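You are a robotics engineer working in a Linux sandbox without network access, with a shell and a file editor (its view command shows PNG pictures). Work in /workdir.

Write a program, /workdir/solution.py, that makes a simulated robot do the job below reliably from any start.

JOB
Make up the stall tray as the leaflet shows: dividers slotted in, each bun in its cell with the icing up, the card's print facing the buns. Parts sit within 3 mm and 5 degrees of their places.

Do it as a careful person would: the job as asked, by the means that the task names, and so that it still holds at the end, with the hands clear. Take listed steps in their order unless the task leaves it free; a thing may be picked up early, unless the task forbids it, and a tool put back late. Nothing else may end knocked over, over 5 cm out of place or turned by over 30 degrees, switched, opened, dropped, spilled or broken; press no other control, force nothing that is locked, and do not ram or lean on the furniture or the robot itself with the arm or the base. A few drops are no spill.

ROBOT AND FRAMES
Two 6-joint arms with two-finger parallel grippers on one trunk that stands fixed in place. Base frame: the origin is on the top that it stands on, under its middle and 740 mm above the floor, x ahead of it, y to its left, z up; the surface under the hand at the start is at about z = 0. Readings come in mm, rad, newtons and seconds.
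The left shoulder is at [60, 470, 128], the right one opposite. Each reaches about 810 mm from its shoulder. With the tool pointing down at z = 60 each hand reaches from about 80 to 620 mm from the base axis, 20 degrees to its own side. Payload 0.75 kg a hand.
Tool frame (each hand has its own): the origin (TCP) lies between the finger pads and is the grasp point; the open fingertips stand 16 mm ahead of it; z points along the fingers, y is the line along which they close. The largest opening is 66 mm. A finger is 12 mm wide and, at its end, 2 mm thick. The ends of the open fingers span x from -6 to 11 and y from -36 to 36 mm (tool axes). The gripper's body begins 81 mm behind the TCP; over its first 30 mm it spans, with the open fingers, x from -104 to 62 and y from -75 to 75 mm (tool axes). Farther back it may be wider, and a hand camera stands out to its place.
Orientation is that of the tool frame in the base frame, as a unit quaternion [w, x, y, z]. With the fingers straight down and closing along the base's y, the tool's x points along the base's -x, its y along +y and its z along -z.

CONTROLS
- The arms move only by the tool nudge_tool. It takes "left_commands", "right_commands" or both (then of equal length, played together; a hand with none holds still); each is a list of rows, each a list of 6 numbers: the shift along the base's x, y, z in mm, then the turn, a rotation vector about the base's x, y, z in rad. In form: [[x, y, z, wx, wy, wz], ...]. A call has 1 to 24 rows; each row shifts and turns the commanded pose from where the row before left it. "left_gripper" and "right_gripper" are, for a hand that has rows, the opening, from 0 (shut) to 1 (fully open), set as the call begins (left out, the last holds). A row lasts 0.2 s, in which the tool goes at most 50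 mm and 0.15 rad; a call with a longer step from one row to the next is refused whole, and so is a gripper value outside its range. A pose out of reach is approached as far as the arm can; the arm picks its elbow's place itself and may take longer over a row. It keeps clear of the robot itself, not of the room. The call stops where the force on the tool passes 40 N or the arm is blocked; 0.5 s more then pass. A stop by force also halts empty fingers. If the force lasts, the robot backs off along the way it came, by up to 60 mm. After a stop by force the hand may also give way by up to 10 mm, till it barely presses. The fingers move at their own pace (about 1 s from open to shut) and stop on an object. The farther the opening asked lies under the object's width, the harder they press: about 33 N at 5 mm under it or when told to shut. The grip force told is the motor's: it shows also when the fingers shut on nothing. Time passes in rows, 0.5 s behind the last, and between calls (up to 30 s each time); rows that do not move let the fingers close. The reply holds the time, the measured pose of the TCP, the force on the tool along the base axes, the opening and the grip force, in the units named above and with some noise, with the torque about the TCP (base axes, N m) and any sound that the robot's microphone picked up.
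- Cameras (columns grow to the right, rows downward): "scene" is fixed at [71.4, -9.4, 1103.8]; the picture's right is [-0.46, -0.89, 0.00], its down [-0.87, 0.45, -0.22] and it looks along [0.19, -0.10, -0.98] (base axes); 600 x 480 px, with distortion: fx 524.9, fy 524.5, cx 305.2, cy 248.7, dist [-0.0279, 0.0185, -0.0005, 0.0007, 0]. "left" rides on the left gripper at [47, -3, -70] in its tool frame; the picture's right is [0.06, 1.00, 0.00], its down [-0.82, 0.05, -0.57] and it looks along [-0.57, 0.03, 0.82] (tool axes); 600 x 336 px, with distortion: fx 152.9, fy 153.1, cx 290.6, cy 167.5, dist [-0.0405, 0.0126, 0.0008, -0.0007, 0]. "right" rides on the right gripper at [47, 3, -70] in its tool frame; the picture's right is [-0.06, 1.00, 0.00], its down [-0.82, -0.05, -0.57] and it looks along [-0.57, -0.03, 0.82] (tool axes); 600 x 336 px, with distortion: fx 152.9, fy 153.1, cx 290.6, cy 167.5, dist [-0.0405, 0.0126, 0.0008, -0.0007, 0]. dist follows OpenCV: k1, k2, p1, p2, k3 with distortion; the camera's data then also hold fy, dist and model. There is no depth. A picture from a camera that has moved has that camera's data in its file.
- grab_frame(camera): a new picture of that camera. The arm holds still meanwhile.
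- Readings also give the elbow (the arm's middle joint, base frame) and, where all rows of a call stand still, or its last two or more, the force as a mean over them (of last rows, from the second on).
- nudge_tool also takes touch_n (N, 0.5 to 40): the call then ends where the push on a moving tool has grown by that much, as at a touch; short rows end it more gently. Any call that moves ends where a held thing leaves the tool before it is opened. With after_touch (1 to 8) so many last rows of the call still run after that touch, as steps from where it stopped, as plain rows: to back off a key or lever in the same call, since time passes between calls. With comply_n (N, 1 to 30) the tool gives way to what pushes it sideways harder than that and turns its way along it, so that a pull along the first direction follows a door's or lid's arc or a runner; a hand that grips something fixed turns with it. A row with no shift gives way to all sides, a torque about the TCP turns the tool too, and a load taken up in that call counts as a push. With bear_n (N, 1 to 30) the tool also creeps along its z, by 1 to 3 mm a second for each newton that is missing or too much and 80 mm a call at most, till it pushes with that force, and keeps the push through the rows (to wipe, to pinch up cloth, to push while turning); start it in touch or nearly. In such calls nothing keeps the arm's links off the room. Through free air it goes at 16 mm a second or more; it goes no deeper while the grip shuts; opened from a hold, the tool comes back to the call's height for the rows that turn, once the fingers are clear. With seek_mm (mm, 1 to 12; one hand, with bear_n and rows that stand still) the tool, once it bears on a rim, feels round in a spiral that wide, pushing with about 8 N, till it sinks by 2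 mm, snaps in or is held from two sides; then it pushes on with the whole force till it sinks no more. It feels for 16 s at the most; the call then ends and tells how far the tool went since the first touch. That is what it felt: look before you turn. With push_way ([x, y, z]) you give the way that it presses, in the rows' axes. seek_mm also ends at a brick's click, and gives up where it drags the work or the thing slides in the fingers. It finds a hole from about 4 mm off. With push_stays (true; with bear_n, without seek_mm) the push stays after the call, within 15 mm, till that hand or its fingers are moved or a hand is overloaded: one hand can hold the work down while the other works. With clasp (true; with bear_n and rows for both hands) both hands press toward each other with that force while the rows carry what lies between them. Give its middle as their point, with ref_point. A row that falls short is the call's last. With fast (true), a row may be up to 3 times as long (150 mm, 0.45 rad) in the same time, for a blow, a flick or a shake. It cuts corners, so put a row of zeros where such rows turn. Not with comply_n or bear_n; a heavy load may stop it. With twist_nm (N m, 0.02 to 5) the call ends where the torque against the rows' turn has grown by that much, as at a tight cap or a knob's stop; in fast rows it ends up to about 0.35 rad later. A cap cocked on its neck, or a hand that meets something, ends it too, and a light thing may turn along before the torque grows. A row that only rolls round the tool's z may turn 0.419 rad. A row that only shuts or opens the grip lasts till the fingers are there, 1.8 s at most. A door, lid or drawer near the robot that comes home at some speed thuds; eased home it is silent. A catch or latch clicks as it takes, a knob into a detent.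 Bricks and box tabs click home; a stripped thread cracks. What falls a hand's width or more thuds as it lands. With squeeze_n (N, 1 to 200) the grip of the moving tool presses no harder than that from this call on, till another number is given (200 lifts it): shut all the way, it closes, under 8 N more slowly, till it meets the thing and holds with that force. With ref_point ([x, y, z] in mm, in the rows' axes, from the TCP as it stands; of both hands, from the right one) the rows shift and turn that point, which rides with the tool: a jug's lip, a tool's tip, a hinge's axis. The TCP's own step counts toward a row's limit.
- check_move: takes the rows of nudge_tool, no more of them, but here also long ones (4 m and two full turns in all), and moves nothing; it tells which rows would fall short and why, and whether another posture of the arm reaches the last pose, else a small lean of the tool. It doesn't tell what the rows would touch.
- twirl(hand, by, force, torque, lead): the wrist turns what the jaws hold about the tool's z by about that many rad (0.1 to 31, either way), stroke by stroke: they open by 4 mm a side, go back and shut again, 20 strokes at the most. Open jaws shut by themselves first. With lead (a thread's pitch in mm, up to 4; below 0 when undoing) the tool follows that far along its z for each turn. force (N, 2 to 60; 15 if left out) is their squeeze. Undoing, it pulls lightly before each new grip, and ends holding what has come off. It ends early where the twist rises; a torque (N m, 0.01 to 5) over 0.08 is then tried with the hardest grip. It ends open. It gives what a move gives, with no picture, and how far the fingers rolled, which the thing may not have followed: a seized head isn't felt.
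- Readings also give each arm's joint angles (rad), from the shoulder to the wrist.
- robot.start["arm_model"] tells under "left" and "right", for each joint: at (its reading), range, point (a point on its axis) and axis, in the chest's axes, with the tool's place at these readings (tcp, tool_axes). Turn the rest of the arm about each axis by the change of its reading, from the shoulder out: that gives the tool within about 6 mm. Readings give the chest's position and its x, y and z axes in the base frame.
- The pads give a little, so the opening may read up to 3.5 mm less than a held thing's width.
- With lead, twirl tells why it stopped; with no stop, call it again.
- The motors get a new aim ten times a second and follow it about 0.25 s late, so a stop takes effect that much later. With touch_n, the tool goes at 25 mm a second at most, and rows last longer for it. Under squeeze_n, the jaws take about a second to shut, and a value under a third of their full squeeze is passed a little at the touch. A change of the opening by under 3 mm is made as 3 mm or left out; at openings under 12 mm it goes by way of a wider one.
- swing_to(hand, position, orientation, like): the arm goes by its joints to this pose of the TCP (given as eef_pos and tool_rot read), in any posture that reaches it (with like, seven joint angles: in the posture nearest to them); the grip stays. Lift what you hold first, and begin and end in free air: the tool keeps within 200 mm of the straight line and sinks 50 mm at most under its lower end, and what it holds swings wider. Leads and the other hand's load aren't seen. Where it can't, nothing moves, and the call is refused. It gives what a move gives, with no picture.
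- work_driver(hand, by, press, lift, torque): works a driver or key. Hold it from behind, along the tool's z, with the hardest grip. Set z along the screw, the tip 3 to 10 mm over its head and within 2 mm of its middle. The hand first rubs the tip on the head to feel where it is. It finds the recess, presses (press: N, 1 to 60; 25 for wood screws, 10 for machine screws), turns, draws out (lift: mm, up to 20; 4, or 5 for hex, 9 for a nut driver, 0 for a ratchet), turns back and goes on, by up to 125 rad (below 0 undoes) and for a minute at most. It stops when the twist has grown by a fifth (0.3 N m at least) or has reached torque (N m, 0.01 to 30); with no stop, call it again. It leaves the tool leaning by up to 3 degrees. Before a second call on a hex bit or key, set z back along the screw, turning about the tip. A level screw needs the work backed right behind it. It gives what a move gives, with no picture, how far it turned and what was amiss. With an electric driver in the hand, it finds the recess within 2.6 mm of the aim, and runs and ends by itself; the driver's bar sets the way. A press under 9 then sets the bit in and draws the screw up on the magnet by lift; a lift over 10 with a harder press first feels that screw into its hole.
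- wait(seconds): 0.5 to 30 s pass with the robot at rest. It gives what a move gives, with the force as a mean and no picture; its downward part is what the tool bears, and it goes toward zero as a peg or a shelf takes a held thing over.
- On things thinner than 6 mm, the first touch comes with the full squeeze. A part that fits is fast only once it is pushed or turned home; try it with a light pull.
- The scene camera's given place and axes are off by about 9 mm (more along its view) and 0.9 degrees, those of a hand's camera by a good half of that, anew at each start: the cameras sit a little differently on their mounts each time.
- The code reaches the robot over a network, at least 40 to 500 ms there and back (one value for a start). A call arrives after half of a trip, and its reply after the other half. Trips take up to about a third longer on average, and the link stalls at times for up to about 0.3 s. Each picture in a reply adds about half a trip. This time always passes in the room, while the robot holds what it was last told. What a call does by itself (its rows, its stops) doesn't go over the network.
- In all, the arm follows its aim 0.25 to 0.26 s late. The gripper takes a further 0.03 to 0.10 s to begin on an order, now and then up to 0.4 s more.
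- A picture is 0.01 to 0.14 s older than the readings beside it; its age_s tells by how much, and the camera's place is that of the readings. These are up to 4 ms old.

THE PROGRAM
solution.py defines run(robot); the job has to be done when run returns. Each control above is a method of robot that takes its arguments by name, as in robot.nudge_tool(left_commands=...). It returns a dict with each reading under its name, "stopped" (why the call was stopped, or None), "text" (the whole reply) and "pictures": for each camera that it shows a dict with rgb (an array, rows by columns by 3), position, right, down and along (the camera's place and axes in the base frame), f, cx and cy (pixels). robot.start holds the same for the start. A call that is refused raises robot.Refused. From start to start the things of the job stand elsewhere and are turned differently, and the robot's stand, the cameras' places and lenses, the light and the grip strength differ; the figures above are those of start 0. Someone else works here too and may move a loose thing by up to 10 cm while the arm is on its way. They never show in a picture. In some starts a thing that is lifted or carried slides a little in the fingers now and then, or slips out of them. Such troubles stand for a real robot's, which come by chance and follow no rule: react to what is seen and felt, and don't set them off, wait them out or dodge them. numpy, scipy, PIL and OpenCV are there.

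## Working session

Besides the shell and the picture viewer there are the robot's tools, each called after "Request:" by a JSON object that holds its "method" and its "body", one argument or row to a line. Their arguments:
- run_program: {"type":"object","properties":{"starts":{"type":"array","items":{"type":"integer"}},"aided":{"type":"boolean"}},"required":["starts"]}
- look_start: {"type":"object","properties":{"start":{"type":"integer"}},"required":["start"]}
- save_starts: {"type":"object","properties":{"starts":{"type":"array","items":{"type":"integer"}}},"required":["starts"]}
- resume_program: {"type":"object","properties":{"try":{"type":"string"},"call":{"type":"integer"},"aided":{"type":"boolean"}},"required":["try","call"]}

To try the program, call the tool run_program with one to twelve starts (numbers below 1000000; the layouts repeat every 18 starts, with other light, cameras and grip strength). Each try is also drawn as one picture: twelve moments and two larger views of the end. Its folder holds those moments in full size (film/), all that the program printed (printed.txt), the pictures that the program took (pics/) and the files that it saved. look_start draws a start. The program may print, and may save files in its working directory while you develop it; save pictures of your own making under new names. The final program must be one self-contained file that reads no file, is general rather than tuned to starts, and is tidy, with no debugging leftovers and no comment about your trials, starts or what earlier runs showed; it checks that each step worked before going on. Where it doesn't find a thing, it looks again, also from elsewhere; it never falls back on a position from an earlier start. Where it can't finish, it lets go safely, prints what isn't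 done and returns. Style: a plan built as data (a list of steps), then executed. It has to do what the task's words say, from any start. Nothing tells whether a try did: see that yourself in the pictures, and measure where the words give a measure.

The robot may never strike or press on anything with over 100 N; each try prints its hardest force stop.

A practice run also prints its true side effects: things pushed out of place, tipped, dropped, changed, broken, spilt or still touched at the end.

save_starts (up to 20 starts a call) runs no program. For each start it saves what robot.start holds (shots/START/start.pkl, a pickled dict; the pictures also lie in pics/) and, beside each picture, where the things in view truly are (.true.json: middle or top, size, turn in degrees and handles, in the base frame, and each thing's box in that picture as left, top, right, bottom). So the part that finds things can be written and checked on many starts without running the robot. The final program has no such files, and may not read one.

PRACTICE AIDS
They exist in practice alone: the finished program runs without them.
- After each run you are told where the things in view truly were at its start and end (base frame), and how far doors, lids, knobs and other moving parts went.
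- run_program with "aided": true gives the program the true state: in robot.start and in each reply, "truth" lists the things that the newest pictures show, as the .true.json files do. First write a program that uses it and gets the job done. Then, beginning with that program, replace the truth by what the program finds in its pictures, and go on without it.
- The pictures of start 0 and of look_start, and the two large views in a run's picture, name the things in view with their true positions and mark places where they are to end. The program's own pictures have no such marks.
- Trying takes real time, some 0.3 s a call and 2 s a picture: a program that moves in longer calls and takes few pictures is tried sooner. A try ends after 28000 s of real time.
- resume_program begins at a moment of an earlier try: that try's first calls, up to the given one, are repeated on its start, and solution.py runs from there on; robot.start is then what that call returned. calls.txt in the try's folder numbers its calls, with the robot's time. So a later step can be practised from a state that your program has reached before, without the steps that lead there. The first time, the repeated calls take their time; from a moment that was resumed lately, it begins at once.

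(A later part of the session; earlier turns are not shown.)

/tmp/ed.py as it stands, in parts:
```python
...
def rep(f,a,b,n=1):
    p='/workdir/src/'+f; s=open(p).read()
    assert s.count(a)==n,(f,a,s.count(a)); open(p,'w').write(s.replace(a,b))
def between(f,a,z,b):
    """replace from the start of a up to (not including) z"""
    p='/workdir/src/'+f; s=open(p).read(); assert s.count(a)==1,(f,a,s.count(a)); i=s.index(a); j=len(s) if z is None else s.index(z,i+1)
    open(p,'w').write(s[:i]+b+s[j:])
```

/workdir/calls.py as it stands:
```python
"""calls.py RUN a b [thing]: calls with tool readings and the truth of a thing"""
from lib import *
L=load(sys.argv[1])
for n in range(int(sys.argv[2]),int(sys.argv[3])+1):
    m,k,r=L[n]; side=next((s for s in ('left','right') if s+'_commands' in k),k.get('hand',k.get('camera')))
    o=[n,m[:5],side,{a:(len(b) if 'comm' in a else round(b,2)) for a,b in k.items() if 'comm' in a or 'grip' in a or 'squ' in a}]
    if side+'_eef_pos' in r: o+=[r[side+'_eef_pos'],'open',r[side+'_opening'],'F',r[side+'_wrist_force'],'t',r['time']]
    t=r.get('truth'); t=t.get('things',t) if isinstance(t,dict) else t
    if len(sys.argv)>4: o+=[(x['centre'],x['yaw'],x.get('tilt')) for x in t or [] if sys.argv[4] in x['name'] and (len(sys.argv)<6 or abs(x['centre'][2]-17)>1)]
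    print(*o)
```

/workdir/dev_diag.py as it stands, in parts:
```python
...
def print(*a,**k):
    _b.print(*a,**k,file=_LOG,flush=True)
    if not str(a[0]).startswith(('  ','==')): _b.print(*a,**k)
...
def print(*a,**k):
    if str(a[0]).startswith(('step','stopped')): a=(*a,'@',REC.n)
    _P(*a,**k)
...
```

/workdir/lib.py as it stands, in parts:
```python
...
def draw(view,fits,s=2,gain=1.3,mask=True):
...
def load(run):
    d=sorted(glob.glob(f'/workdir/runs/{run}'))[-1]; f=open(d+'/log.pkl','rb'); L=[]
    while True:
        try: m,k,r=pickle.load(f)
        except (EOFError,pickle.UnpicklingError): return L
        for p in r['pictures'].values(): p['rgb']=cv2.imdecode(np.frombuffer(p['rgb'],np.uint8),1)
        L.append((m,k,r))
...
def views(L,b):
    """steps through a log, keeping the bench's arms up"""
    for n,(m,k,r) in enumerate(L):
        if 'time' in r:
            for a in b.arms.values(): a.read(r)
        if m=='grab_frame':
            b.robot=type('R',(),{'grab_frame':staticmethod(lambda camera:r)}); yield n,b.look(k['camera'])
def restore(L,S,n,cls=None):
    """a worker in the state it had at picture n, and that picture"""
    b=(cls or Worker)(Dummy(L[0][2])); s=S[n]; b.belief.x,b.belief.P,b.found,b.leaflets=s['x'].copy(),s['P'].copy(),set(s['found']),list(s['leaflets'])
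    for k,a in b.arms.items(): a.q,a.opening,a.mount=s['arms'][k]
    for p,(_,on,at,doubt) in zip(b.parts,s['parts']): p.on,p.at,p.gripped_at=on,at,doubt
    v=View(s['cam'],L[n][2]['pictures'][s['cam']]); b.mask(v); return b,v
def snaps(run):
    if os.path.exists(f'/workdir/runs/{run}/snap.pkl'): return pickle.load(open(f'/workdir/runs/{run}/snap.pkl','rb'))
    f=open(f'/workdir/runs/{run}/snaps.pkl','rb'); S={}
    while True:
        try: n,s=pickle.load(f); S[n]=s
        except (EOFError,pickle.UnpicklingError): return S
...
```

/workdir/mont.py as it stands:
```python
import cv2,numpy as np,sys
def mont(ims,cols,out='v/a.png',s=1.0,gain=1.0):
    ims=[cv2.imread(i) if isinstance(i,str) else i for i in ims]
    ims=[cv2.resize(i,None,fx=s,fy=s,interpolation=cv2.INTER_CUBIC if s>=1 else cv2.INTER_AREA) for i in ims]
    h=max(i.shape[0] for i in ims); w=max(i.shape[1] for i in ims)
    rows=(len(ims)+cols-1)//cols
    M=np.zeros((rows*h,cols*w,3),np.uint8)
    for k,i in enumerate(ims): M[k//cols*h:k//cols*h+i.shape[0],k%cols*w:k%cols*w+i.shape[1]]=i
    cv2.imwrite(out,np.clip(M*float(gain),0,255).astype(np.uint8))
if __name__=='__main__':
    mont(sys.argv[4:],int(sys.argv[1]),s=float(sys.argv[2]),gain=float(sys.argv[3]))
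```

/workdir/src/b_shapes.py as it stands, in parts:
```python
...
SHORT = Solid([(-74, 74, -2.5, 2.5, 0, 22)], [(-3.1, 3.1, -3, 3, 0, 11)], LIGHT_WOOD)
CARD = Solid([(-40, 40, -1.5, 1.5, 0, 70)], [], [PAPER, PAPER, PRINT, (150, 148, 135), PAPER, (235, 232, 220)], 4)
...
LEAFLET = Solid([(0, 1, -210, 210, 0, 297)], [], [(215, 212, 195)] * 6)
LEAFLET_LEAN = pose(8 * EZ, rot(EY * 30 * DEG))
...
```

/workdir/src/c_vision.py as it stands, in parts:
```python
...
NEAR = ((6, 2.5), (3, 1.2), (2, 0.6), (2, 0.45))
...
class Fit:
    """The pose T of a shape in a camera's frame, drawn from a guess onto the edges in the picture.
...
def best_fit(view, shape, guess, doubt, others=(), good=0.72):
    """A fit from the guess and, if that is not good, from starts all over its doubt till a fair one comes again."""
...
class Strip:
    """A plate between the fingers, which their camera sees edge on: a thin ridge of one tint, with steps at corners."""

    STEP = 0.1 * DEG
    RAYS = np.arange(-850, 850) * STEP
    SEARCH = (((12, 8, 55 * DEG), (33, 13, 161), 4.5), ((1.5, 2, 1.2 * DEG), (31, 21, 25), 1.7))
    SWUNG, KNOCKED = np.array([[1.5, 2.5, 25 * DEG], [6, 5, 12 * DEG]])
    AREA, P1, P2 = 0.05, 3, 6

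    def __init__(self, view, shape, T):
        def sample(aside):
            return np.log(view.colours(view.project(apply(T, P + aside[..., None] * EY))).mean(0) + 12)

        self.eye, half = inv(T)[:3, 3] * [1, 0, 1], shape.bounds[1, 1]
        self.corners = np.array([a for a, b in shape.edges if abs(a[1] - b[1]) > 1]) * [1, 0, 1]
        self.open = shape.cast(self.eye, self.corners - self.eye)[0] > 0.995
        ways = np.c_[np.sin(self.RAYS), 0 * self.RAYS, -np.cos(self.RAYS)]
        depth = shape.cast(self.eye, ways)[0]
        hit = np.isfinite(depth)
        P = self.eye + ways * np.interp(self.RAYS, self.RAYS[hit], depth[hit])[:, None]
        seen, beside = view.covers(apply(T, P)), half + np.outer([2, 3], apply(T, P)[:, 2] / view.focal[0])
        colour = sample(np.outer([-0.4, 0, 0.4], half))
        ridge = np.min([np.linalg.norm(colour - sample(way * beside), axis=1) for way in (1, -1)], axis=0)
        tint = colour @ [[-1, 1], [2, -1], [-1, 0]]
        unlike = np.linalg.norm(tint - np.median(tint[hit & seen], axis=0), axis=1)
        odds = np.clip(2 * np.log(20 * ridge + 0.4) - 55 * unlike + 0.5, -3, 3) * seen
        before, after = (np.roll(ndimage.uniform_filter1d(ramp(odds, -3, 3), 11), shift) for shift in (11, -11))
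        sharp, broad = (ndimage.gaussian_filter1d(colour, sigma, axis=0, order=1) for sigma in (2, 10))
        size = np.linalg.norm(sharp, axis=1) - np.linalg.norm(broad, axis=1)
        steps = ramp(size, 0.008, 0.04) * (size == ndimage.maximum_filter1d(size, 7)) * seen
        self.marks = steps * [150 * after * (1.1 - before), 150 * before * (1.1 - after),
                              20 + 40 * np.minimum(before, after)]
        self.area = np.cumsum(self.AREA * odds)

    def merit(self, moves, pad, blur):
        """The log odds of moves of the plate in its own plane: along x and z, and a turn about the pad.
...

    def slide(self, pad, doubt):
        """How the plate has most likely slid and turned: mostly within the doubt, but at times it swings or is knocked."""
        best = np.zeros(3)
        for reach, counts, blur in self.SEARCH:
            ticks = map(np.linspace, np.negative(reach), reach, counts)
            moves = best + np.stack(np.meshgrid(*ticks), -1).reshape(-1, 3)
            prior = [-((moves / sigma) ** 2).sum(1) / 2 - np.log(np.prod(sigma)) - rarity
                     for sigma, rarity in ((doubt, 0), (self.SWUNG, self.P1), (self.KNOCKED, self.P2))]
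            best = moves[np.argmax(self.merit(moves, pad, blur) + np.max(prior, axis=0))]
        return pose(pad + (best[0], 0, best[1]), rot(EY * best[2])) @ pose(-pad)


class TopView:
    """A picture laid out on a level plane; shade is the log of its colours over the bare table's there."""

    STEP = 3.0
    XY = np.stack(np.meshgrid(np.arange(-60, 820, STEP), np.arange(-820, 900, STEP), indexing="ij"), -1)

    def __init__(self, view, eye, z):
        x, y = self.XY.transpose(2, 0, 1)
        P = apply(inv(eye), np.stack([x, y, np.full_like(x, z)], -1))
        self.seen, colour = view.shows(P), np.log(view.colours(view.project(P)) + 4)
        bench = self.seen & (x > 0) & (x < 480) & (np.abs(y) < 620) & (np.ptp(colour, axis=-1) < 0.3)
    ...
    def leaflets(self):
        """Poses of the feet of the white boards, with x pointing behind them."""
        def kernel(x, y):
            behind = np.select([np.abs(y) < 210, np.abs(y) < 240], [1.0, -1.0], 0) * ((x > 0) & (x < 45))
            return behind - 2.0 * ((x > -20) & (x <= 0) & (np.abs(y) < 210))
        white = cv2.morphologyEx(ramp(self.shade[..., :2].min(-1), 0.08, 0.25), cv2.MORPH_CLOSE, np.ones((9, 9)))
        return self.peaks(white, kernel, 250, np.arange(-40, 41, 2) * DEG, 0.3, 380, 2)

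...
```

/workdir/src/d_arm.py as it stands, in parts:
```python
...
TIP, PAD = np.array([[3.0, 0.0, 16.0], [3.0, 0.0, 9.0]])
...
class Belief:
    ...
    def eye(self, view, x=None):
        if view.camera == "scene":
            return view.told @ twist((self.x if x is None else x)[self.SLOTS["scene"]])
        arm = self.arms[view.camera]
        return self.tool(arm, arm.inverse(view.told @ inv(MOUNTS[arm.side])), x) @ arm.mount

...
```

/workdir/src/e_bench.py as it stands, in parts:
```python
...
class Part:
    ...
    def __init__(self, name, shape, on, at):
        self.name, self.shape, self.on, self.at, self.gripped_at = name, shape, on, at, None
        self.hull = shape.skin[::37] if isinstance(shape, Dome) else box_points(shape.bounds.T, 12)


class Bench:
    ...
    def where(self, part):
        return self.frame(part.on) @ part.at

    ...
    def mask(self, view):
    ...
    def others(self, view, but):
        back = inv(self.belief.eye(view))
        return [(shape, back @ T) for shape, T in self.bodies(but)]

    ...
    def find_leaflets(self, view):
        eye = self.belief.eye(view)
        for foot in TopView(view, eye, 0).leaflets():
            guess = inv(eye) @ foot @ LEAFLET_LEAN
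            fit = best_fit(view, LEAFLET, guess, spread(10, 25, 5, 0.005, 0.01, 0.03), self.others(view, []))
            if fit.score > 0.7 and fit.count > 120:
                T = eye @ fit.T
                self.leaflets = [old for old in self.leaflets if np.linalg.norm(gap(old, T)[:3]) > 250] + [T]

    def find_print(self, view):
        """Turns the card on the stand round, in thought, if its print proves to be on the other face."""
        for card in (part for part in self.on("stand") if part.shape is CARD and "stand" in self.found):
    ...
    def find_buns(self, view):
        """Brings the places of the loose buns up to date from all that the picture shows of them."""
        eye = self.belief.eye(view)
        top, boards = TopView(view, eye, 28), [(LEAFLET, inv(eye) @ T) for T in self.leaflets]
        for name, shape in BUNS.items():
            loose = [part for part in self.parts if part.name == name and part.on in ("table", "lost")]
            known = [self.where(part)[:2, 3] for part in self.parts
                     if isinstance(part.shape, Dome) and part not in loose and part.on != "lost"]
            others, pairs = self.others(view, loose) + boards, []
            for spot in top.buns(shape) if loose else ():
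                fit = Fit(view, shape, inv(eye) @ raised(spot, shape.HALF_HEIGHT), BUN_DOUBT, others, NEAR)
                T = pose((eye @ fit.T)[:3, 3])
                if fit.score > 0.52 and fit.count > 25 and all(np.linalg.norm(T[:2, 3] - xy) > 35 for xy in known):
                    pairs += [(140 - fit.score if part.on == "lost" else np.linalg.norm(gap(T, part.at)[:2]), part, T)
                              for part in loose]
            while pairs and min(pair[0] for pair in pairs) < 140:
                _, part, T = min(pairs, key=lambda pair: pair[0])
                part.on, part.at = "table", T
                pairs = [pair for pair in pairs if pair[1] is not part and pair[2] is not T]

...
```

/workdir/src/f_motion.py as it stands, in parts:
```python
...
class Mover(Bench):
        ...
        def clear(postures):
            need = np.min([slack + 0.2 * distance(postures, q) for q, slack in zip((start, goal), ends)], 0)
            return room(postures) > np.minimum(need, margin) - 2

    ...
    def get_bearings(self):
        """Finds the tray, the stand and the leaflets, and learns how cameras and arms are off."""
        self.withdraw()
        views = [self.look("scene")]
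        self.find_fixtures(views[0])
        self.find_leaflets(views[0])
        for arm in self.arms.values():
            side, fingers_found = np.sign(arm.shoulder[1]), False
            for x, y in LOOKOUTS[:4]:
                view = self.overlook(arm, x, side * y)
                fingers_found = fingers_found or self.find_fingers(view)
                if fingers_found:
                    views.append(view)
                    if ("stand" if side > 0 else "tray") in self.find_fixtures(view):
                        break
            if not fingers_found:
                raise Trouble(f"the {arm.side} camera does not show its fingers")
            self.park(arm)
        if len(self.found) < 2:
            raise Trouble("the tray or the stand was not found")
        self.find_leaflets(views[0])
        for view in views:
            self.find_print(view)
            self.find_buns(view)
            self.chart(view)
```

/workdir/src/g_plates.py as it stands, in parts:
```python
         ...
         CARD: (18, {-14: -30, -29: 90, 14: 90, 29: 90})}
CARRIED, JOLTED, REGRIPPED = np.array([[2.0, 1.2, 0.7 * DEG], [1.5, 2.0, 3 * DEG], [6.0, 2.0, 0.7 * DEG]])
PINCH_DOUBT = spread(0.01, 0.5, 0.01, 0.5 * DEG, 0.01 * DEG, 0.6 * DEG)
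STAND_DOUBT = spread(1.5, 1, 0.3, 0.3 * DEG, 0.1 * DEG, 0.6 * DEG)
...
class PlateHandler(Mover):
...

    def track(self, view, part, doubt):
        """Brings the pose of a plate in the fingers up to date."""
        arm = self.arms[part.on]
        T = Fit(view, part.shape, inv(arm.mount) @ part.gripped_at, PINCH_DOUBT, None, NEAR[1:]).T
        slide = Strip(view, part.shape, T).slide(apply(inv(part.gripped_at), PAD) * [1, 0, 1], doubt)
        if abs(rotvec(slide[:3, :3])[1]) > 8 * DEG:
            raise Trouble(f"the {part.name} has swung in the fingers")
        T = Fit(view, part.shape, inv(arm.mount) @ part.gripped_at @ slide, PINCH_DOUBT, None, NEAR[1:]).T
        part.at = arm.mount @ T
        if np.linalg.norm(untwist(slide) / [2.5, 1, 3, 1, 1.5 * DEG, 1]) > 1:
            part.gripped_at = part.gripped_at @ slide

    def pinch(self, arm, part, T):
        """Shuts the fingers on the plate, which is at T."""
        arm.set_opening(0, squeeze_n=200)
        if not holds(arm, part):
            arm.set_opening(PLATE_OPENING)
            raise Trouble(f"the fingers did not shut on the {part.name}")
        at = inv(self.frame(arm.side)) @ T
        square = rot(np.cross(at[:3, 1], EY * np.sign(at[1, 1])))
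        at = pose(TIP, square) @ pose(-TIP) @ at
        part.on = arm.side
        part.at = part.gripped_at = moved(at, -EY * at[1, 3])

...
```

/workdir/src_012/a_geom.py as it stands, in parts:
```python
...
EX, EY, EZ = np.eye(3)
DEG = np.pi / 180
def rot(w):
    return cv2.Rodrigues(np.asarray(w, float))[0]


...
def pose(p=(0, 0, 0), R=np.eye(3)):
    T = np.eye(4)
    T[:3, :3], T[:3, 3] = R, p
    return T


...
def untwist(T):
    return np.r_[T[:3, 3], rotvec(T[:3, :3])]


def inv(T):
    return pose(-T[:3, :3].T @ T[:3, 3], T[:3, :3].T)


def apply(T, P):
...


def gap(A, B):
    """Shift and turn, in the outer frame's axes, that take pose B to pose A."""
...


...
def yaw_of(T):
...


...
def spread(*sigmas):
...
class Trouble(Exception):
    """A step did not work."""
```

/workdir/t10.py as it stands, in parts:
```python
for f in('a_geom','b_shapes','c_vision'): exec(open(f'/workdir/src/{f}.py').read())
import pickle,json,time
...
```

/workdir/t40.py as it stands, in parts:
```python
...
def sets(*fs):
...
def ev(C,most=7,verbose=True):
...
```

```bash
cd /workdir && python calls.py 013_start6 40 49 long | cut -c1-200; python - <<'E'
from lib import *
L=load('013_start6'); print(L[47][2]['text'][:1500]); print(L[47][1])
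E
ls runs/013_start6; cat runs/013_start6/printed.txt | tail -5 | cut -c1-300
```

```text
40 nudge right {'right_commands': 4} [84.5, -75.9, 21.9] open 4.1 F [-0.5, 0.0, -2.3] t 106.3 ([137.0, 6.0, 11.0], 60.0, 1)
41 nudge right {'right_commands': 1, 'right_gripper': 0.15} [84.6, -76.0, 21.8] open 10.1 F [-1.3, 1.0, -1.1] t 107.6 ([137.0, 6.0, 11.0], 60.0, 0)
42 nudge right {'right_commands': 20} [127.8, -7.6, 19.7] open 10.1 F [-1.3, -10.8, 0.5] t 112.5 ([137.0, 6.0, 11.0], 60.0, 0)
43 nudge right {'right_commands': 20} [159.8, 47.8, 18.5] open 10.1 F [0.2, 1.8, -0.4] t 117.3 ([137.0, 6.0, 11.0], 60.0, 0)
44 nudge right {'right_commands': 1, 'right_gripper': 0.0, 'squeeze_n': 200} [159.5, 48.6, 18.3] open 4.1 F [-1.3, -1.9, -0.2] t 118.7 ([136.0, 7.0, 11.0], 60.0, 0)
45 nudge right {'right_commands': 15} [159.9, 49.9, 61.6] open 4.1 F [0.8, 9.0, 2.1] t 122.6 ([136.0, 8.0, 54.0], 60.0, 0)
46 grab_ right {} ([136.0, 8.0, 54.0], 60.0, 0)
47 nudge right {'right_commands': 15} [161.1, 51.0, 173.1] open 0.0 F [0.4, 5.0, 0.8] t 126.5 ([147.0, 24.0, 11.0], 61.0, 0)
48 swing right {} [160.7, 49.9, 173.3] open 0.0 F [-1.1, -10.1, -5.5] t 127.5 ([147.0, 24.0, 11.0], 61.0, 0)
49 nudge left {'left_commands': 8} [253.2, 477.0, 290.5] open 24.2 F [1.4, -0.6, 1.3] t 130.0 ([147.0, 24.0, 11.0], 61.0, 0)
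time: 126.5
left_eef_pos: [253.3, 477.1, 290.5]
left_tool_rot: [-0.002, -0.004, 1.0, 0.027]
left_wrist_force: [0.4, 0.3, 0.1]
left_moment: [0.02, 0.0, 0.0]
left_opening: 24.2
left_gripper_force: 0.1
left_joint angles: [0.019, -0.52, 0.0, 1.848, -0.056, 1.817, 0.014]
left_elbow: [-37.1, 472.2, 418.0]
right_eef_pos: [161.1, 51.0, 173.1]
right_tool_rot: [0.014, -0.509, 0.861, -0.014]
right_wrist_force: [0.4, 5.0, 0.8]
right_moment: [-0.09, 0.09, 0.03]
right_opening: 0.0
right_gripper_force: 19.9
right_joint angles: [1.395, 0.681, 0.0, 0.728, -0.04, 1.737, 0.319]
right_elbow: [100.8, -238.9, 323.9]
right joints allow a turn about the tool's z of: [2.618, -3.316]
chest position: [0.1, 0.2, 127.9]
chest axes: [[1.0, 0.0, 0.0], [0.0, 1.0, 0.0], [0.0, 0.0, 1.0]]
stopped in row 10 (right hand): the held thing left the tool; the commanded pose is now the measured one
{'right_commands': [[0.856792292605121, 1.991601592746612, 19.222676796344047, 0.02561718120842657, -0.00315293939706585, 0.0036751685183327326], [-0.05102935605867742, -0.5326449847124124, 10.42698341260251, -3.268486092234055e-05, -0.00014670449285905727, -0.001207530751314397], [-0.05429766452286344, -0.5624905608485804, 13.042693561631125, -1.6535475141223834e-05, -0.00013887259246988544, -0.001578385890869284], [-0.07481762141779313, -0.6118620088480213, 13.039507166165862, 1.365208934698202e-06, -8.029865297469041e-05, -0.0016354318568676974], [-0.09893820470873038, -0.6741203215153035, 13.036486879687288, 2.069846999817174e-05, -1.5318555861412605e-05, -0.0016952791440192076], [-0.11250808304768611, -0.6682505812343607, 13.039268268383012, 4.812318859543889e-05, 5.737070475625223e-05, -0.0017724686659662476], [0.12718450347418297, 0.7685473194023729, -9.119602133145833, -0.04104455924971275, 0.0074552913924799905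, -0.0018780751980365295], [-0.04808002483326845, -0.10010297112189193, 13.050169530805817, 8.541595293028716e-05, 0.00016416841565892817, -0.0019792433451940564], [-0.08866781878461438, -0.1937118593897864, 13.043261396171744, 0.00011409992851076577, 0.0002800639581425834, -0.002097615325852871], [-0.06804769192274307, -0.06435309670107614, 9.132095509766856, 0.00010745032308674648, 0.0002864769491126298, -0.0015887003435731757], [-0.05891320288884572, -0.17141217764010008, 3.909105968310115, 4.6646975599112645e-05, 0.0001428886817684337, -0.0006822270975303434], [-0.02362871829674873, -0.0764769739599842, 1.3005120320048036, 1.5610663541217345e-05, 5.0286461269572254e-05, -0.00022727605937775453], [0.0, 0.0, 0.0, 0.0, 0.0, 0.0], [0.0, 0.0, 0.0, 0.0, 0.0, 0.0], [-0.20556983679193763, -1.1996825105281275, 9.238534762192671, 0.019328567042821723, -0.0035060486791581116, 0.0002579692963619272]]}
calls.txt
diag.txt
film
film.png
log.pkl
pics
printed.txt
snaps.pkl
solution.py
step 1: the long divider is not found @ 308
stopped: step 1 did not work @ 308
JUDGE False lo206.1 sh193.0 sh211.6 sh250.3 ca390.1 st231.2 va320.0 pa175.3 ch275.4 pa309.8 ch390.4 st331.9 va386.3
not done: long divider (step 1), short divider (step 2), short divider (step 3), short divider (step 4), card (step 5), strawberry bun (step 6), vanilla bun (step 7), pandan bun (step 8), chocolate bun (step 9), pandan bun (step 10), chocolate bun (step 11), strawberry bun (step 12), vanilla bun (st
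calls 311 robot time 833.3 real 734 cpu 152
```

```bash
cd /workdir && cat > t54.py <<'E'
from lib import *
for run in sys.argv[1:]:
    L=load(run); S=snaps(run); ns=[n for n in sorted(S) if S[n]['caller'] in('get_bearings','overlook') and n<16]; last=min(n for n in S if n>ns[-1])
    tr={tuple(t['centre'][:2]) for n in S for t in S[n]['truth'] if 'leaflet' in t['name']}
    o=[]
    for n in ns:
        b,v=restore(L,S,n); b.belief.x=S[last]['x']; b.found=S[last]['found']
        for k,a in b.arms.items(): a.mount=S[last]['arms'][k][2]
        b.mask(v); eye=b.belief.eye(v); w=v.camera[0]+':'
        for foot in TopView(v,eye,0).leaflets():
            fit=best_fit(v,LEAFLET,inv(eye)@foot@LEAFLET_LEAN,spread(10,25,5,.005,.01,.03),b.others(v,[]))
            T=eye@fit.T; w+=' (%d,%d,%d)%.2f/%d'%(*T[:2,3],yaw_of(T)*57,fit.score,fit.count)
        o.append(w)
    print(run[4:],[(int(x-96),int(y)) for x,y in tr],' | '.join(o),flush=True)
E
python t54.py 013_start1 013_start14 013_start2 013_start3 013_start6 011_start0 > o1.txt & python t54.py 013_start7 013_start8 013_start9 012_start10 012_start5 011_start4 > o2.txt; wait; cat o1.txt o2.txt
```

```text
start1 [(542, -32)] s: (540,-31,1)0.87/221 (534,661,0)0.36/72 | l: (537,-28,2)0.86/129 (669,-372,44)0.68/90 | r: (537,-39,2)0.87/79 (527,712,0)0.86/78
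start14 [(549, -36)] s: (541,-32,-1)0.86/252 (822,419,1)0.14/92 | l: (539,-28,0)0.85/99 (699,-418,43)0.66/87 | r: (540,-43,0)0.87/93 (777,344,-31)0.38/93
start2 [(466, -45)] s: (441,-45,1)0.86/227 (284,667,0)0.32/156 | l: (449,-49,1)0.82/166 (710,-625,35)0.84/47 | r: (452,-57,1)0.87/109 (634,370,-40)0.51/84
start3 [(540, 33)] s: (534,36,0)0.86/327 (775,399,-15)0.39/77 | l: (529,48,0)0.86/64 (744,-276,20)0.38/108 | r: (532,33,0)0.85/106 (666,393,-41)0.45/85
start6 [] s: (544,-170,0)0.85/241 (750,210,1)0.13/229 | l: (538,-165,0)0.86/154 (685,-595,35)0.85/70 | r: (544,-171,-1)0.83/114 (758,184,-24)0.28/124
start0 [(543, -80)] s: (553,-84,0)0.86/272 (689,-653,-28)0.21/59 | l: (546,-80,0)0.86/130 (676,-454,38)0.85/79 | r: (549,-85,-1)0.85/102 (793,277,-34)0.37/94
start7 [(535, 49)] s: (533,44,0)0.86/281 (798,399,-15)0.28/102 | l: (530,51,1)0.87/87 (756,-265,21)0.40/109 | r: (531,40,1)0.85/189 (639,389,-39)0.45/84
start8 [(493, -30)] s: (482,761,0)0.87/137 (605,240,-1)0.21/189 | l: (489,-25,0)0.83/122 (692,-488,38)0.82/78 | r: (491,-35,0)0.87/102 (707,408,-41)0.49/79
start9 [(499, -88)] s: (496,-78,0)0.87/229 (822,383,0)0.02/104 | l: (489,-77,0)0.86/146 (718,-616,35)0.85/44 | r: (491,-82,-2)0.85/100 (788,409,-45)0.38/74
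start10 [(540, -237)] s: (542,-227,-2)0.86/231 (536,601,-30)0.23/188 | l: (536,-221,-2)0.86/138 (718,-575,7)0.46/81 | r: (540,618,0)0.85/88 (546,-225,0)0.84/138
start5 [(530, -40)] s: (525,-40,-1)0.86/259 (813,-611,0)0.12/100 | l: (518,-31,-1)0.86/96 (621,-370,42)0.67/92 | r: (519,-49,0)0.86/82 (758,335,-32)0.38/89
start4 [(524, 21)] s: (520,14,3)0.86/269 (735,-540,-18)0.16/57 | l: (515,22,3)0.85/78 (729,-283,20)0.45/107 | r: (515,4,3)0.87/97 (636,380,-39)0.46/84
```

```bash
cd /workdir && cp -r src src_013 && python - <<'E'
from ed import *
rep('e_bench','''            if fit.score > 0.7 and fit.count > 120:
                T = eye @ fit.T
                self.leaflets = [old for old in self.leaflets if np.linalg.norm(gap(old, T)[:3]) > 250] + [T]
''','''            T = eye @ fit.T
            new = all(np.linalg.norm(gap(old, T)[:3]) > 250 for old in self.leaflets)
            if new and fit.score > 0.75 and fit.count > 60 and abs(yaw_of(T)) < 25 * DEG:
                self.leaflets.append(T)
''')
rep('f_motion','''        self.find_leaflets(views[0])
        for view in views:
''','''        self.leaflets.clear()
        for view in views:
            self.find_leaflets(view)
        for view in views:
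''')
rep('c_vision','np.arange(-40, 41, 2) * DEG, 0.3, 380, 2)','np.arange(-24, 25, 2) * DEG, 0.3, 380, 3)')
rep('e_bench','''                T = pose((eye @ fit.T)[:3, 3])
''','''                ray = eye[:3, :3] @ fit.T[:3, 3]
                T = pose(eye[:3, 3] + ray * (shape.HALF_HEIGHT - eye[2, 3]) / ray[2])
''')
E
cat ed.py t40.py t41.py plateset.py | cut -c1-260
```

```text
import sys
def rep(f,a,b,n=1):
    p='/workdir/src/'+f; s=open(p).read()
    assert s.count(a)==n,(f,a,s.count(a)); open(p,'w').write(s.replace(a,b))
def between(f,a,z,b):
    """replace from the start of a up to (not including) z"""
    p='/workdir/src/'+f; s=open(p).read(); assert s.count(a)==1,(f,a,s.count(a)); i=s.index(a); j=len(s) if z is None else s.index(z,i+1)
    open(p,'w').write(s[:i]+b+s[j:])
from lib import *
SH=[LONG,CARD,SHORT,SHORT,SHORT]
def sets(*fs):
    C=[q for f in fs for q in pickle.load(open(f,'rb'))]
    for q in C:
        for p in q['pics']:
            p['v']=View(p['cam'],dict(p['pic'],rgb=cv2.imdecode(p['pic']['rgb'],1))); p['v'].free=np.unpackbits(p['free']).reshape(p['v'].free.shape)
    return C
def holder(q):
    part=Part('p',SH[q['k']],q['pics'][0]['cam'],q['at0']); part.gripped_at=q['at0']
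    return part,type('B',(),{'arms':{part.on:type('A',(),{'mount':q['mount'],'opening':np.ptp(part.shape.bounds[:,1])-1})}})()
def handed(q): return q['pics'][0]['caller']=='hand_over'
def ev(C,most=7,verbose=True):
    E=[]; sw=0
    for i,q in enumerate(C):
        part,me=holder(q); o=[]
        if handed(q): continue
        for p in q['pics'][:most]:
            try: PlateHandler.track(me,p['v'],part,JOLTED if p['jolt'] else CARRIED)
            except Trouble: o.append('%d SWUNG/%s'%(p['n'],p['tilt'])); sw+=1; continue
            tilt=np.degrees(np.arccos(min(part.at[:3,2]@p['up'],1))); dt=tilt-p['tilt'] if p['tilt'] is not None else 0
            e=np.zeros(3) if p['true'] is None else apply(inv(part.at),p['true'])-part.shape.bounds.mean(0)
            if p['true'] is not None: E.append((q['k']==1,e[0],e[2],dt))
            if max(abs(e[0]),abs(e[2]))>2.2 or abs(dt)>2.5: o.append('%d%s(%.0f,%.0f,%.0f/%s)'%(p['n'],'J'*p['jolt'],e[0],e[2],tilt,p['tilt']))
        if o and verbose: print(q['run'][1:].replace('_start',':'),'LCSSS'[q['k']],part.on[0],'lean %.0f'%np.degrees(np.arccos(-q['at0'][2,2])),*o)
    E=np.array(E)
    for k in (0,1): print('card' if k else 'div',(E[:,0]==k).sum(),np.percentile(np.abs(E[E[:,0]==k,1:]),[75,95],0).ravel(),'mean',E[E[:,0]==k,1:].mean(0),end=' ')
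    print('swung',sw)
def swing(C):
    """belief turned back by a: the plate seems to have swung by a"""
    for a in (-25,-15,15,25):
        hit={0:[],1:[],2:[]}
        for q in C:
            if handed(q): continue
            for p in q['pics'][:2]:
                part,me=holder(q); way=np.sign(inv(q['at0'])[0,3]); pad=apply(inv(q['at0']),TIP-7*EZ)*[1,0,1]
                part.at=part.gripped_at=q['at0']@pose(pad,rot(EY*way*a*DEG))@pose(-pad)
                try: PlateHandler.track(me,p['v'],part,CARRIED); hit[min(q['k'],2)].append(0)
                except Trouble: hit[min(q['k'],2)].append(1)
        print(a,{k:'%d/%d'%(sum(h),len(h)) for k,h in hit.items()})
if __name__=='__main__':
    C=sets(*sys.argv[1:]); ev(C); swing(C)
"""rectified strips; true pose approximated from tilt+centre"""
from t40 import *
def true_at(q,p,at):
    """pose of plate in tool frame matching the true middle and tilt (sign by nearest)"""
    sh=SH[q['k']]; mid=sh.bounds.mean(0); best=None
    for a in np.arange(-50,50,.25)*DEG:
        T=at@pose(mid,rot(EY*a))@pose(-mid); t=np.degrees(np.arccos(min(T[:3,2]@p['up'],1)))
        c=abs(t-p['tilt'])+0.05*abs(a)/DEG
        if best is None or c<best[0]: best=(c,T)
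    T=best[1]; e=apply(inv(T),p['true'])-mid
    return T@pose(e*[1,0,1])
def rect(v,shape,T,half=9):
    eye=inv(T)[:3,3]*[1,0,1]; R=Strip.RAYS[::2]; ways=np.c_[np.sin(R),0*R,-np.cos(R)]; d=shape.cast(eye,ways)[0]; hit=np.isfinite(d)
    P=eye+ways*np.interp(R,R[hit],d[hit])[:,None]; Q=apply(T,P+np.linspace(-half,half,37)[:,None,None]*EY)
    im=np.clip(v.colours(v.project(Q))[...,::-1]*1.5,0,255).astype(np.uint8).copy()
    C=np.array([a for a,b in shape.edges if abs(a[1]-b[1])>1])*[1,0,1]; op=shape.cast(eye,C-eye)[0]>.995
    for c in C[op]:
        u=int((np.arctan2(c[0]-eye[0],eye[2]-c[2])-R[0])/(2*Strip.STEP)); im[:5,max(u,0):u+1]=im[-5:,max(u,0):u+1]=(255,255,0)
    return im if eye[0]<0 else im[:,::-1].copy()
if __name__=='__main__':
    C=sets('pl1.pkl','pl2.pkl'); ims=[]
    for q in C:
        if q['k'] not in eval(sys.argv[1]): continue
        ps=[p for p in q['pics'] if p['true'] is not None]
        for p in ps[:int(sys.argv[2])*2:2]:
            sh=SH[q['k']]; at=true_at(q,p,q['at0']); T=Fit(p['v'],sh,inv(q['mount'])@at,PINCH_DOUBT,None,NEAR[1:]).T
            im=rect(p['v'],sh,T); cv2.putText(im,'%s %d l%.0f'%(q['run'][1:].replace('_start',':'),p['n'],np.degrees(np.arccos(-at[2,2]))),(3,15),0,.45,(0,255,255)); ims.append(np.vstack([im,im[:2]*0]))
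    print(len(ims)); ims=ims[:56]; mont(ims,2)
"""plateset.py OUT RUN... : sequences of pictures of held plates with their true middle in the tool frame"""
from lib import *
out=[]
for run in sys.argv[2:]:
  L=load(run); S=snaps(run); seq={}
  for n in sorted(S):
    s=S[n]
    for key in list(seq):
        if s['parts'][key[0]][1]!=key[1] or s['caller']=='regrip': del seq[key]
    if s['cam']=='scene' or s['caller'] not in('take_plate','hand_over','lower','carry'): continue
    b,v=restore(L,S,n); parts=b.on(v.camera)
    if not parts: continue
    part=parts[0]; key=(b.parts.index(part),v.camera); arm=b.arms[v.camera]
    if key not in seq: seq[key]=dict(run=run,k=key[0],at0=part.gripped_at,mount=arm.mount,pics=[]); out.append(seq[key])
    true=None; tr=[t for t in s['truth'] if 'tray' in t['name']]; H=b.frame(v.camera); mid=apply(H@part.at,part.shape.bounds.mean(0))
    ts=[t for t in s['truth'] if part.name in t['name'] and 'stand' not in t['name']]
    t=min(ts,key=lambda t:np.linalg.norm(t['centre']-mid)) if ts else None
    if tr and t and s['caller']=='lower':
        T=b.sight(v,'tray')
        if T is not None: true=apply(inv(b.frame(v.camera))@T@inv(flat(*tr[0]['centre'][:2],0,tr[0]['yaw']*DEG)@flat(0,-8.1)),t['centre'])
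    pic=dict(L[n][2]['pictures'][v.camera]); pic['rgb']=cv2.imencode('.png',pic['rgb'])[1]
    prev=seq[key]['pics']
    seq[key]['pics'].append(dict(n=n,cam=v.camera,pic=pic,free=np.packbits(v.free),true=true,tilt=t and t['tilt'],up=b.frame(v.camera)[2,:3],caller=s['caller'],
        jolt=bool(prev) and prev[-1]['caller']=='lower' and (n-prev[-1]['n']>2 or prev[-1]['jolt']) or (not prev and s['caller']=='hand_over')))
pickle.dump(out,open(sys.argv[1],'wb')); print(len(out),sum(len(q['pics']) for q in out))Traceback (most recent call last):
  File "<stdin>", line 2, in <module>
  File "/workdir/ed.py", line 3, in rep
    p='/workdir/src/'+f; s=open(p).read()
                           ~~~~^^^
FileNotFoundError: [Errno 2] No such file or directory: '/workdir/src/e_bench'
```

```bash
cd /workdir && python plateset.py pl3.pkl 013_start1 013_start14 013_start2 013_start3 013_start6 013_start7 013_start8 013_start9 && python - <<'E'
from ed import *
rep('e_bench.py','''            if fit.score > 0.7 and fit.count > 120:
                T = eye @ fit.T
                self.leaflets = [old for old in self.leaflets if np.linalg.norm(gap(old, T)[:3]) > 250] + [T]
''','''            T = eye @ fit.T
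            new = all(np.linalg.norm(gap(old, T)[:3]) > 250 for old in self.leaflets)
            if new and fit.score > 0.75 and fit.count > 60 and abs(yaw_of(T)) < 25 * DEG:
                self.leaflets.append(T)
''')
rep('f_motion.py','''        self.find_leaflets(views[0])
        for view in views:
''','''        self.leaflets.clear()
        for view in views:
            self.find_leaflets(view)
        for view in views:
''')
rep('c_vision.py','np.arange(-40, 41, 2) * DEG, 0.3, 380, 2)','np.arange(-24, 25, 2) * DEG, 0.3, 380, 3)')
rep('e_bench.py','''                T = pose((eye @ fit.T)[:3, 3])
''','''                ray = eye[:3, :3] @ fit.T[:3, 3]
                T = pose(eye[:3, 3] + ray * (shape.HALF_HEIGHT - eye[2, 3]) / ray[2])
''')
E
python t40.py pl3.pkl pl1.pkl pl2.pkl | cut -c1-220
```

```text
34 220
13:1 L l lean 0 30J(-0,2,1/2)
13:1 S l lean 10 67J(1,-6,1/1)
13:1 C l lean 20 144(-2,-3,1/2) 146(-1,-3,10/9) 148(-2,-3,10/9) 155J(1,-3,12/10) 158J(-2,-5,3/1) 164J(0,-3,4/2)
13:2 C l lean 10 162J(-2,1,1/1)
13:3 L l lean 0 38J(1,3,1/2) 40J(1,3,1/2)
13:3 S l lean 17 55(2,-6,1/5) 57(2,-5,6/10) 59(2,-6,5/10) 63J(1,-5,5/11) 66J(3,-6,3/7) 69J(0,-6,1/7) 72J(1,-6,6/11)
13:7 L l lean 0 31J(1,3,1/1) 33J(-1,3,2/0)
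13:7 S l lean 10 62J(9,2,0/0)
13:7 S l lean 10 81(2,-1,5/5)
13:7 C l lean 20 147J(1,-3,12/11) 152J(-2,-1,3/0)
13:8 S r lean 10 153J(3,-1,1/2)
13:9 S r lean 8 142J(3,3,8/6) 145J(0,2,2/1)
13:9 C l lean 20 166(2,-2,10/10) 175J(-3,0,0/0)
12:1 S l lean 10 51 SWUNG/21
12:3 L l lean 0 32J(1,-3,5/4)
12:3 S l lean 10 77 SWUNG/30
12:5 L l lean 0 21(2,-4,2/4) 23(1,-3,3/2) 25(1,-5,4/2)
12:6 S l lean 20 75J(-1,3,1/1)
12:6 S l lean 10 106J(1,2,2/1)
12:6 S l lean 10 131J(2,3,3/1) 133J(2,3,3/1) 135J(1,3,2/1)
12:7 L l lean 0 26J(-0,4,1/3)
12:7 C l lean 20 150J(3,-1,9/10) 155J(-4,1,3/1)
12:9 C l lean 20 185J(-2,0,12/11) 188J(-3,2,3/2) 190J(-3,2,1/0) 194J(-3,2,5/4)
12:10 L l lean 30 31 SWUNG/0
11:0 L l lean 0 37J(1,-2,1/1)
11:4 S l lean 10 58J(1,2,1/0)
11:4 S l lean 10 109J(2,3,4/2) 111J(2,3,2/0)
11:4 C l lean 10 131J(1,-3,11/11) 136J(-5,4,2/1)
div 304 [1.02 1.12 0.7  1.79 3.   1.6 ] mean [0.21 0.05 0.  ] card 58 [1.93 2.02 0.93 3.3  3.27 1.83] mean [-0.3  -0.71  0.4 ] swung 3
-25 {0: '30/34', 1: '24/24', 2: '42/84'}
-15 {0: '33/34', 1: '24/24', 2: '67/84'}
15 {0: '33/34', 1: '19/24', 2: '73/84'}
25 {0: '27/34', 1: '21/24', 2: '71/84'}
```

```bash
cd /workdir && python - <<'E'
from ed import *
between('c_vision.py','    def slide(self, pad, doubt):','\n\nclass TopView','''    def slide(self, pad, guesses):
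        """The likeliest move of the plate. Each guess is a move, its spread, and how rare it is (in log odds)."""
        best = np.zeros(3)
        for reach, counts, blur in self.SEARCH:
            ticks = map(np.linspace, np.negative(reach), reach, counts)
            moves = best + np.stack(np.meshgrid(*ticks), -1).reshape(-1, 3)
            prior = [-(((moves - middle) / sigma) ** 2).sum(1) / 2 - np.log(np.prod(sigma)) - rarity
                     for middle, sigma, rarity in guesses]
            best = moves[np.argmax(self.merit(moves, pad, blur) + np.max(prior, axis=0))]
        return best
''')
rep('c_vision.py','''    SWUNG, KNOCKED = np.array([[1.5, 2.5, 25 * DEG], [6, 5, 12 * DEG]])
    AREA, P1, P2 = 0.05, 3, 6
''','')
rep('c_vision.py','np.cumsum(self.AREA * odds)','np.cumsum(odds) / 20')
rep('g_plates.py','''CARRIED, JOLTED, REGRIPPED = np.array([[2.0, 1.2, 0.7 * DEG], [1.5, 2.0, 3 * DEG], [6.0, 2.0, 0.7 * DEG]])
''','''# How far a plate slides (along, up) and turns in the fingers.
CARRIED, JOLTED, SWUNG, KNOCKED = np.array([[2.5, 1.2, 0.7], [1.5, 2, 3], [1.5, 2.5, 25], [6, 5, 12]]) * [1, 1, DEG]
''')
between('g_plates.py','    def track(self, view, part, doubt):','    def pinch','''    def track(self, view, part, doubt):
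        """Brings the pose of a plate in the fingers up to date: as pinched, near its last pose, or rarely far off."""
        def square(at):
            return Fit(view, part.shape, inv(mount) @ at, PINCH_DOUBT, None, NEAR[1:]).T

        mount, pad = self.arms[part.on].mount, apply(inv(part.gripped_at), PAD) * [1, 0, 1]
        guesses = [(0, CARRIED, 0), (part.slid, doubt, 0), (part.slid, SWUNG, 3), (part.slid, KNOCKED, 6)]
        along, up, turn = move = Strip(view, part.shape, square(part.gripped_at)).slide(pad, guesses)
        if abs(turn) > 9 * DEG:
            raise Trouble(f"the {part.name} has swung in the fingers")
        part.at = mount @ square(part.gripped_at @ pose(pad + (along, 0, up), rot(EY * turn)) @ pose(-pad))
        if np.linalg.norm((move - part.slid) / [2.5, 3, 1.5 * DEG]) > 1:
            part.slid = move

''')
rep('g_plates.py','''        part.on = arm.side
        part.at = part''','''        part.on, part.slid = arm.side, np.zeros(3)
        part.at = part''')
rep('e_bench.py','''self.at, self.gripped_at = name, shape, on, at, None''','''self.at = name, shape, on, at
        self.gripped_at, self.slid = None, np.zeros(3)''')
E
sed -i 's/for p in q\[.pics.\]\[:most\]:/for p in [p for p in q["pics"] if p["caller"]!="take_plate"][:most]:/' t40.py; python t40.py pl3.pkl pl1.pkl pl2.pkl | cut -c1-220
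```

```text
13:1 S l lean 10 67J(1,-6,1/1) 74J(-3,-0,2/3)
13:1 C l lean 20 144(-2,-3,1/2) 146(-1,-3,10/9) 148(-2,-3,10/9) 155J(1,-3,12/10) 158J(-1,-3,2/1) 164J(0,-3,4/2)
13:2 S l lean 10 72J(5,0,1/0)
13:2 S l lean 10 99J(2,1,1/1)
13:2 C l lean 10 162J(-2,1,0/1)
13:3 L l lean 0 38J(1,3,1/2) 40J(2,3,1/2)
13:3 S l lean 17 55(2,-6,1/5) 57(2,-5,6/10) 59(2,-6,5/10) 63J(1,-5,6/11) 66J(4,-6,3/7) 69J(0,-6,1/7) 72J(1,-6,6/11)
13:7 L l lean 0 31J(1,3,0/1) 33J(-1,3,1/0)
13:7 S l lean 10 62J(9,2,0/0)
13:7 S l lean 10 81(2,-1,5/5)
13:7 C l lean 20 152J(-2,-2,3/0)
13:8 S r lean 10 150J(-3,0,6/6)
13:8 C l lean 30 181J(-4,2,2/2) 183J(-5,1,1/1)
13:9 S r lean 8 145J(0,2,2/1)
13:9 C l lean 20 166(2,-2,10/10) 173J(-2,1,2/2)
12:1 S l lean 10 51 SWUNG/21
12:3 L l lean 0 32J(1,-3,5/4)
12:3 S l lean 10 77 SWUNG/30
12:5 L l lean 0 21(2,-4,2/4) 23(1,-3,3/2) 25(1,-4,4/2)
12:6 S l lean 20 75J(-1,3,1/1)
12:6 S l lean 10 131J(3,1,1/1)
12:7 C l lean 20 155J(-4,1,3/1)
12:9 L l lean 0 41J(-2,1,6/6)
12:9 C l lean 20 185J(-3,1,11/11) 188J(-3,2,3/2) 194J(-3,2,5/4) 197J(-3,2,2/1)
12:10 L l lean 30 31J(0,1,3/0)
11:4 S l lean 10 50J(-2,-1,6/5) 56J(-2,-1,3/2)
11:4 C l lean 10 136J(-5,4,3/1)
div 311 [1.05 0.94 0.62 1.88 2.61 1.25] mean [ 0.11 -0.03 -0.01] card 59 [1.87 1.82 0.73 3.89 3.25 1.77] mean [-0.51 -0.49  0.36] swung 2
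-25 {0: '30/34', 1: '24/24', 2: '45/84'}
-15 {0: '34/34', 1: '24/24', 2: '65/84'}
15 {0: '33/34', 1: '19/24', 2: '72/84'}
25 {0: '27/34', 1: '21/24', 2: '71/84'}
```

```bash
cd /workdir && sed -i "s/not in('take_plate','hand_over','lower','carry')/not in('take_plate','lift_plate','hand_over','lower','carry')/; s/or s\['caller'\]=='regrip'/or s['caller'] in('regrip','lift_plate')/" plateset.py && python plateset.py pl3.pkl 013_start1 013_start14 013_start2 013_start3 013_start6 013_start7 013_start8 013_start9 && sed -i 's/p\["caller"\]!="take_plate"/p["caller"] not in("take_plate","lift_plate")/' t40.py && python - <<'E' | cut -c1-200
from t40 import *
ev(sets('pl3.pkl'))
E
```

```text
44 264
13:1 S l lean 10 67J(1,-6,1/1) 74J(-3,-0,2/3)
13:1 C l lean 20 144(-2,-3,1/2) 146(-1,-3,10/9) 148(-2,-3,10/9) 155J(1,-3,12/10) 158J(-1,-3,2/1) 164J(0,-3,4/2)
13:1 C l lean 20 196J(3,-1,3/1)
13:2 S l lean 10 72J(5,0,1/0)
13:2 S l lean 10 99J(2,1,1/1)
13:2 C l lean 10 162J(-2,1,0/1)
13:3 L l lean 0 38J(1,3,1/2) 40J(2,3,1/2)
13:3 S l lean 10 55(2,-6,1/5) 57(2,-5,5/10) 59(2,-6,5/10) 63 SWUNG/11 66J(3,-6,3/7) 69J(4,-5,3/7) 72J(4,-5,8/11)
13:7 L l lean 0 31J(1,3,0/1) 33J(-1,3,1/0)
13:7 S l lean 10 62J(9,2,0/0)
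13:7 S l lean 10 81(2,-1,5/5)
13:7 C l lean 20 152J(-2,-2,3/0)
13:8 S l lean 0 116(0,0,0/5)
13:8 S r lean 10 143(-5,-2,1/0) 145(-5,-3,7/5) 147(-5,-1,6/5) 150J(-4,-1,6/6) 153J(-3,-1,2/2) 155J(-3,-2,1/0)
13:8 C l lean 30 181J(-4,2,2/2) 183J(-5,1,1/1)
13:9 S r lean 9 133(1,7,1/1) 135(2,5,5/5) 137(2,6,5/5) 139(8,5,5/4) 142J(7,5,9/6) 145J(7,6,2/1) 147J(2,7,0/0)
13:9 C l lean 20 166(2,-2,10/10) 173J(-2,1,2/2)
div 163 [1.12 1.   0.69 4.38 5.48 1.39] mean [ 0.31  0.04 -0.07] card 38 [1.87 1.92 0.8  3.25 3.26 2.15] mean [ 0.11 -1.23  0.38] swung 1
```

```bash
cd /workdir && python - <<'E' | cut -c1-200
from t41 import *
C=[q for q in sets('pl3.pkl') if q['run']=='013_start3' and q['k']==2]
for q in C:
    print('at0',q['at0'][:3,3],np.degrees(np.arccos(-q['at0'][2,2])))
    for p in q['pics'][:4]:
        print(p['n'],p['caller'],p['tilt'],'tilt if unslipped %.1f'%np.degrees(np.arccos(q['at0'][:3,2]@p['up'])),None if p['true'] is None else apply(inv(q['at0']),p['true'])-SHORT.bounds.mean(0))
E
python calls.py 013_start3 49 55 short 1 | cut -c1-200
```

```text
49 nudge left {'left_commands': 11} [314.9, 311.0, 30.2] open 24.1 F [1.6, -2.1, -3.2] t 116.5
50 nudge left {'left_commands': 1, 'left_gripper': 0.0, 'squeeze_n': 200} [315.0, 311.4, 30.3] open 4.1 F [4.6, -3.2, -0.2] t 117.8
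51 nudge left {'left_commands': 15} [313.6, 310.6, 72.0] open 3.9 F [-1.2, 1.8, -2.3] t 121.4 ([344.0, 308.0, 48.0], -8.0, 3)
52 grab_ left {} ([344.0, 308.0, 48.0], -8.0, 3)
53 nudge left {'left_commands': 12} [311.7, 308.5, 150.1] open 3.9 F [-3.3, 3.0, -4.7] t 124.6 ([343.0, 308.0, 127.0], -8.0, 3)
54 nudge left {'left_commands': 11} [382.1, 130.3, 142.3] open 3.9 F [-0.8, 1.2, -0.2] t 127.5 ([417.0, 131.0, 124.0], 3.0, 5)
55 grab_ left {} ([417.0, 131.0, 124.0], 2.0, 5)
```

```bash
cd /workdir && cat > t51.py <<'E'
from lib import *
import copy
ims=[]
def plain(s,c):
    s=copy.copy(s); s.colours=np.tile(np.array(c,float),(6,1)); return s
for run in sys.argv[1:]:
    L=load(run); S=snaps(run)
    for n in [n for n in sorted(S) if S[n]['caller']=='look_aslant' and any(p[1] in('left','right') for p in S[n]['parts'])][:4]:
        b,v=restore(L,S,n); part=[p for p in b.parts if p.on in b.arms][0]
        if part.shape is CARD: continue
        eye=b.belief.eye(v); o=[]
        for sh in (part.shape,plain(part.shape,(170,135,80)),plain(part.shape,(140,110,60))):
            fit=best_fit(v,sh,inv(eye)@b.where(part),spread(3,4,4,.02,.02,.02),b.others(v,[part]))
            o.append('%.2f/%d %s'%(fit.score,fit.count,(untwist(inv(b.where(part))@eye@fit.T)*[1,1,1,57,57,57]).round(0).astype(int)))
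        print(run[4:],n,*o); ims.append(draw(v,[fit],2,mask=False)[:400,400:800])
mont(ims[::2],4)
E
python t51.py 013_start14 013_start8 013_start9 013_start6 012_start10 012_start6
```

```text
start14 142 0.23/86 [-3 -3 -5 -3 -1 -4] 0.58/88 [-1  2 -4  0  0  1] 0.20/86 [-2  5  0  2 -1 -4]
start14 165 0.31/90 [ 2  3  0 -1  0  1] 0.58/90 [-1  2 -6  0  1  0] 0.20/91 [-5  1 -9 -1  0  0]
start14 188 0.20/84 [-1 -2 -6 -3 -1 -4] 0.57/86 [-2  3 -4  0  1  0] 0.17/85 [-7  2 -7 -1  0  0]
start14 211 0.31/83 [ 2  3  1 -1  1  1] 0.58/83 [-1  1 -4  0  0  0] 0.18/80 [ 2  3  0  0 -1 -5]
start8 119 0.50/86 [ 5 -1 -4 -1 -1 -1] 0.64/88 [-1 -2 -6  0  0 -1] 0.42/92 [ -5 -13  -6 -16   0  -2]
start9 106 0.56/84 [-9 -1 12  3  0  0] 0.71/85 [ 0 -7  0  0 -1  0] 0.47/85 [ 0 -7  0  0 -1  0]
start6 25 0.77/141 [  0 -10   6  -1  -1   0] 0.56/143 [ 1 -9  6  1 -1  0] 0.58/141 [ -3 -10   8   0   1   0]
start10 48 0.71/118 [-12  -8  -8   0   1   0] 0.55/119 [-12  -8  -8   0   2   0] 0.41/116 [-11  -9  -6   0   2   0]
start10 95 0.71/151 [-6 -4  2  1  2 -2] 0.56/148 [-6 -5  2  0  1 -2] 0.68/149 [-6 -4  3  0  2 -2]
start10 149 0.75/145 [-6 -4  1  0  1 -1] 0.54/146 [-6 -5  0  1  1 -1] 0.54/146 [-6 -4  1  0  1 -1]
start6 25 0.66/143 [ 3  6  5  2 -2 -1] 0.67/142 [3 6 6 2 2 1] 0.55/143 [3 6 6 2 2 1]
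```

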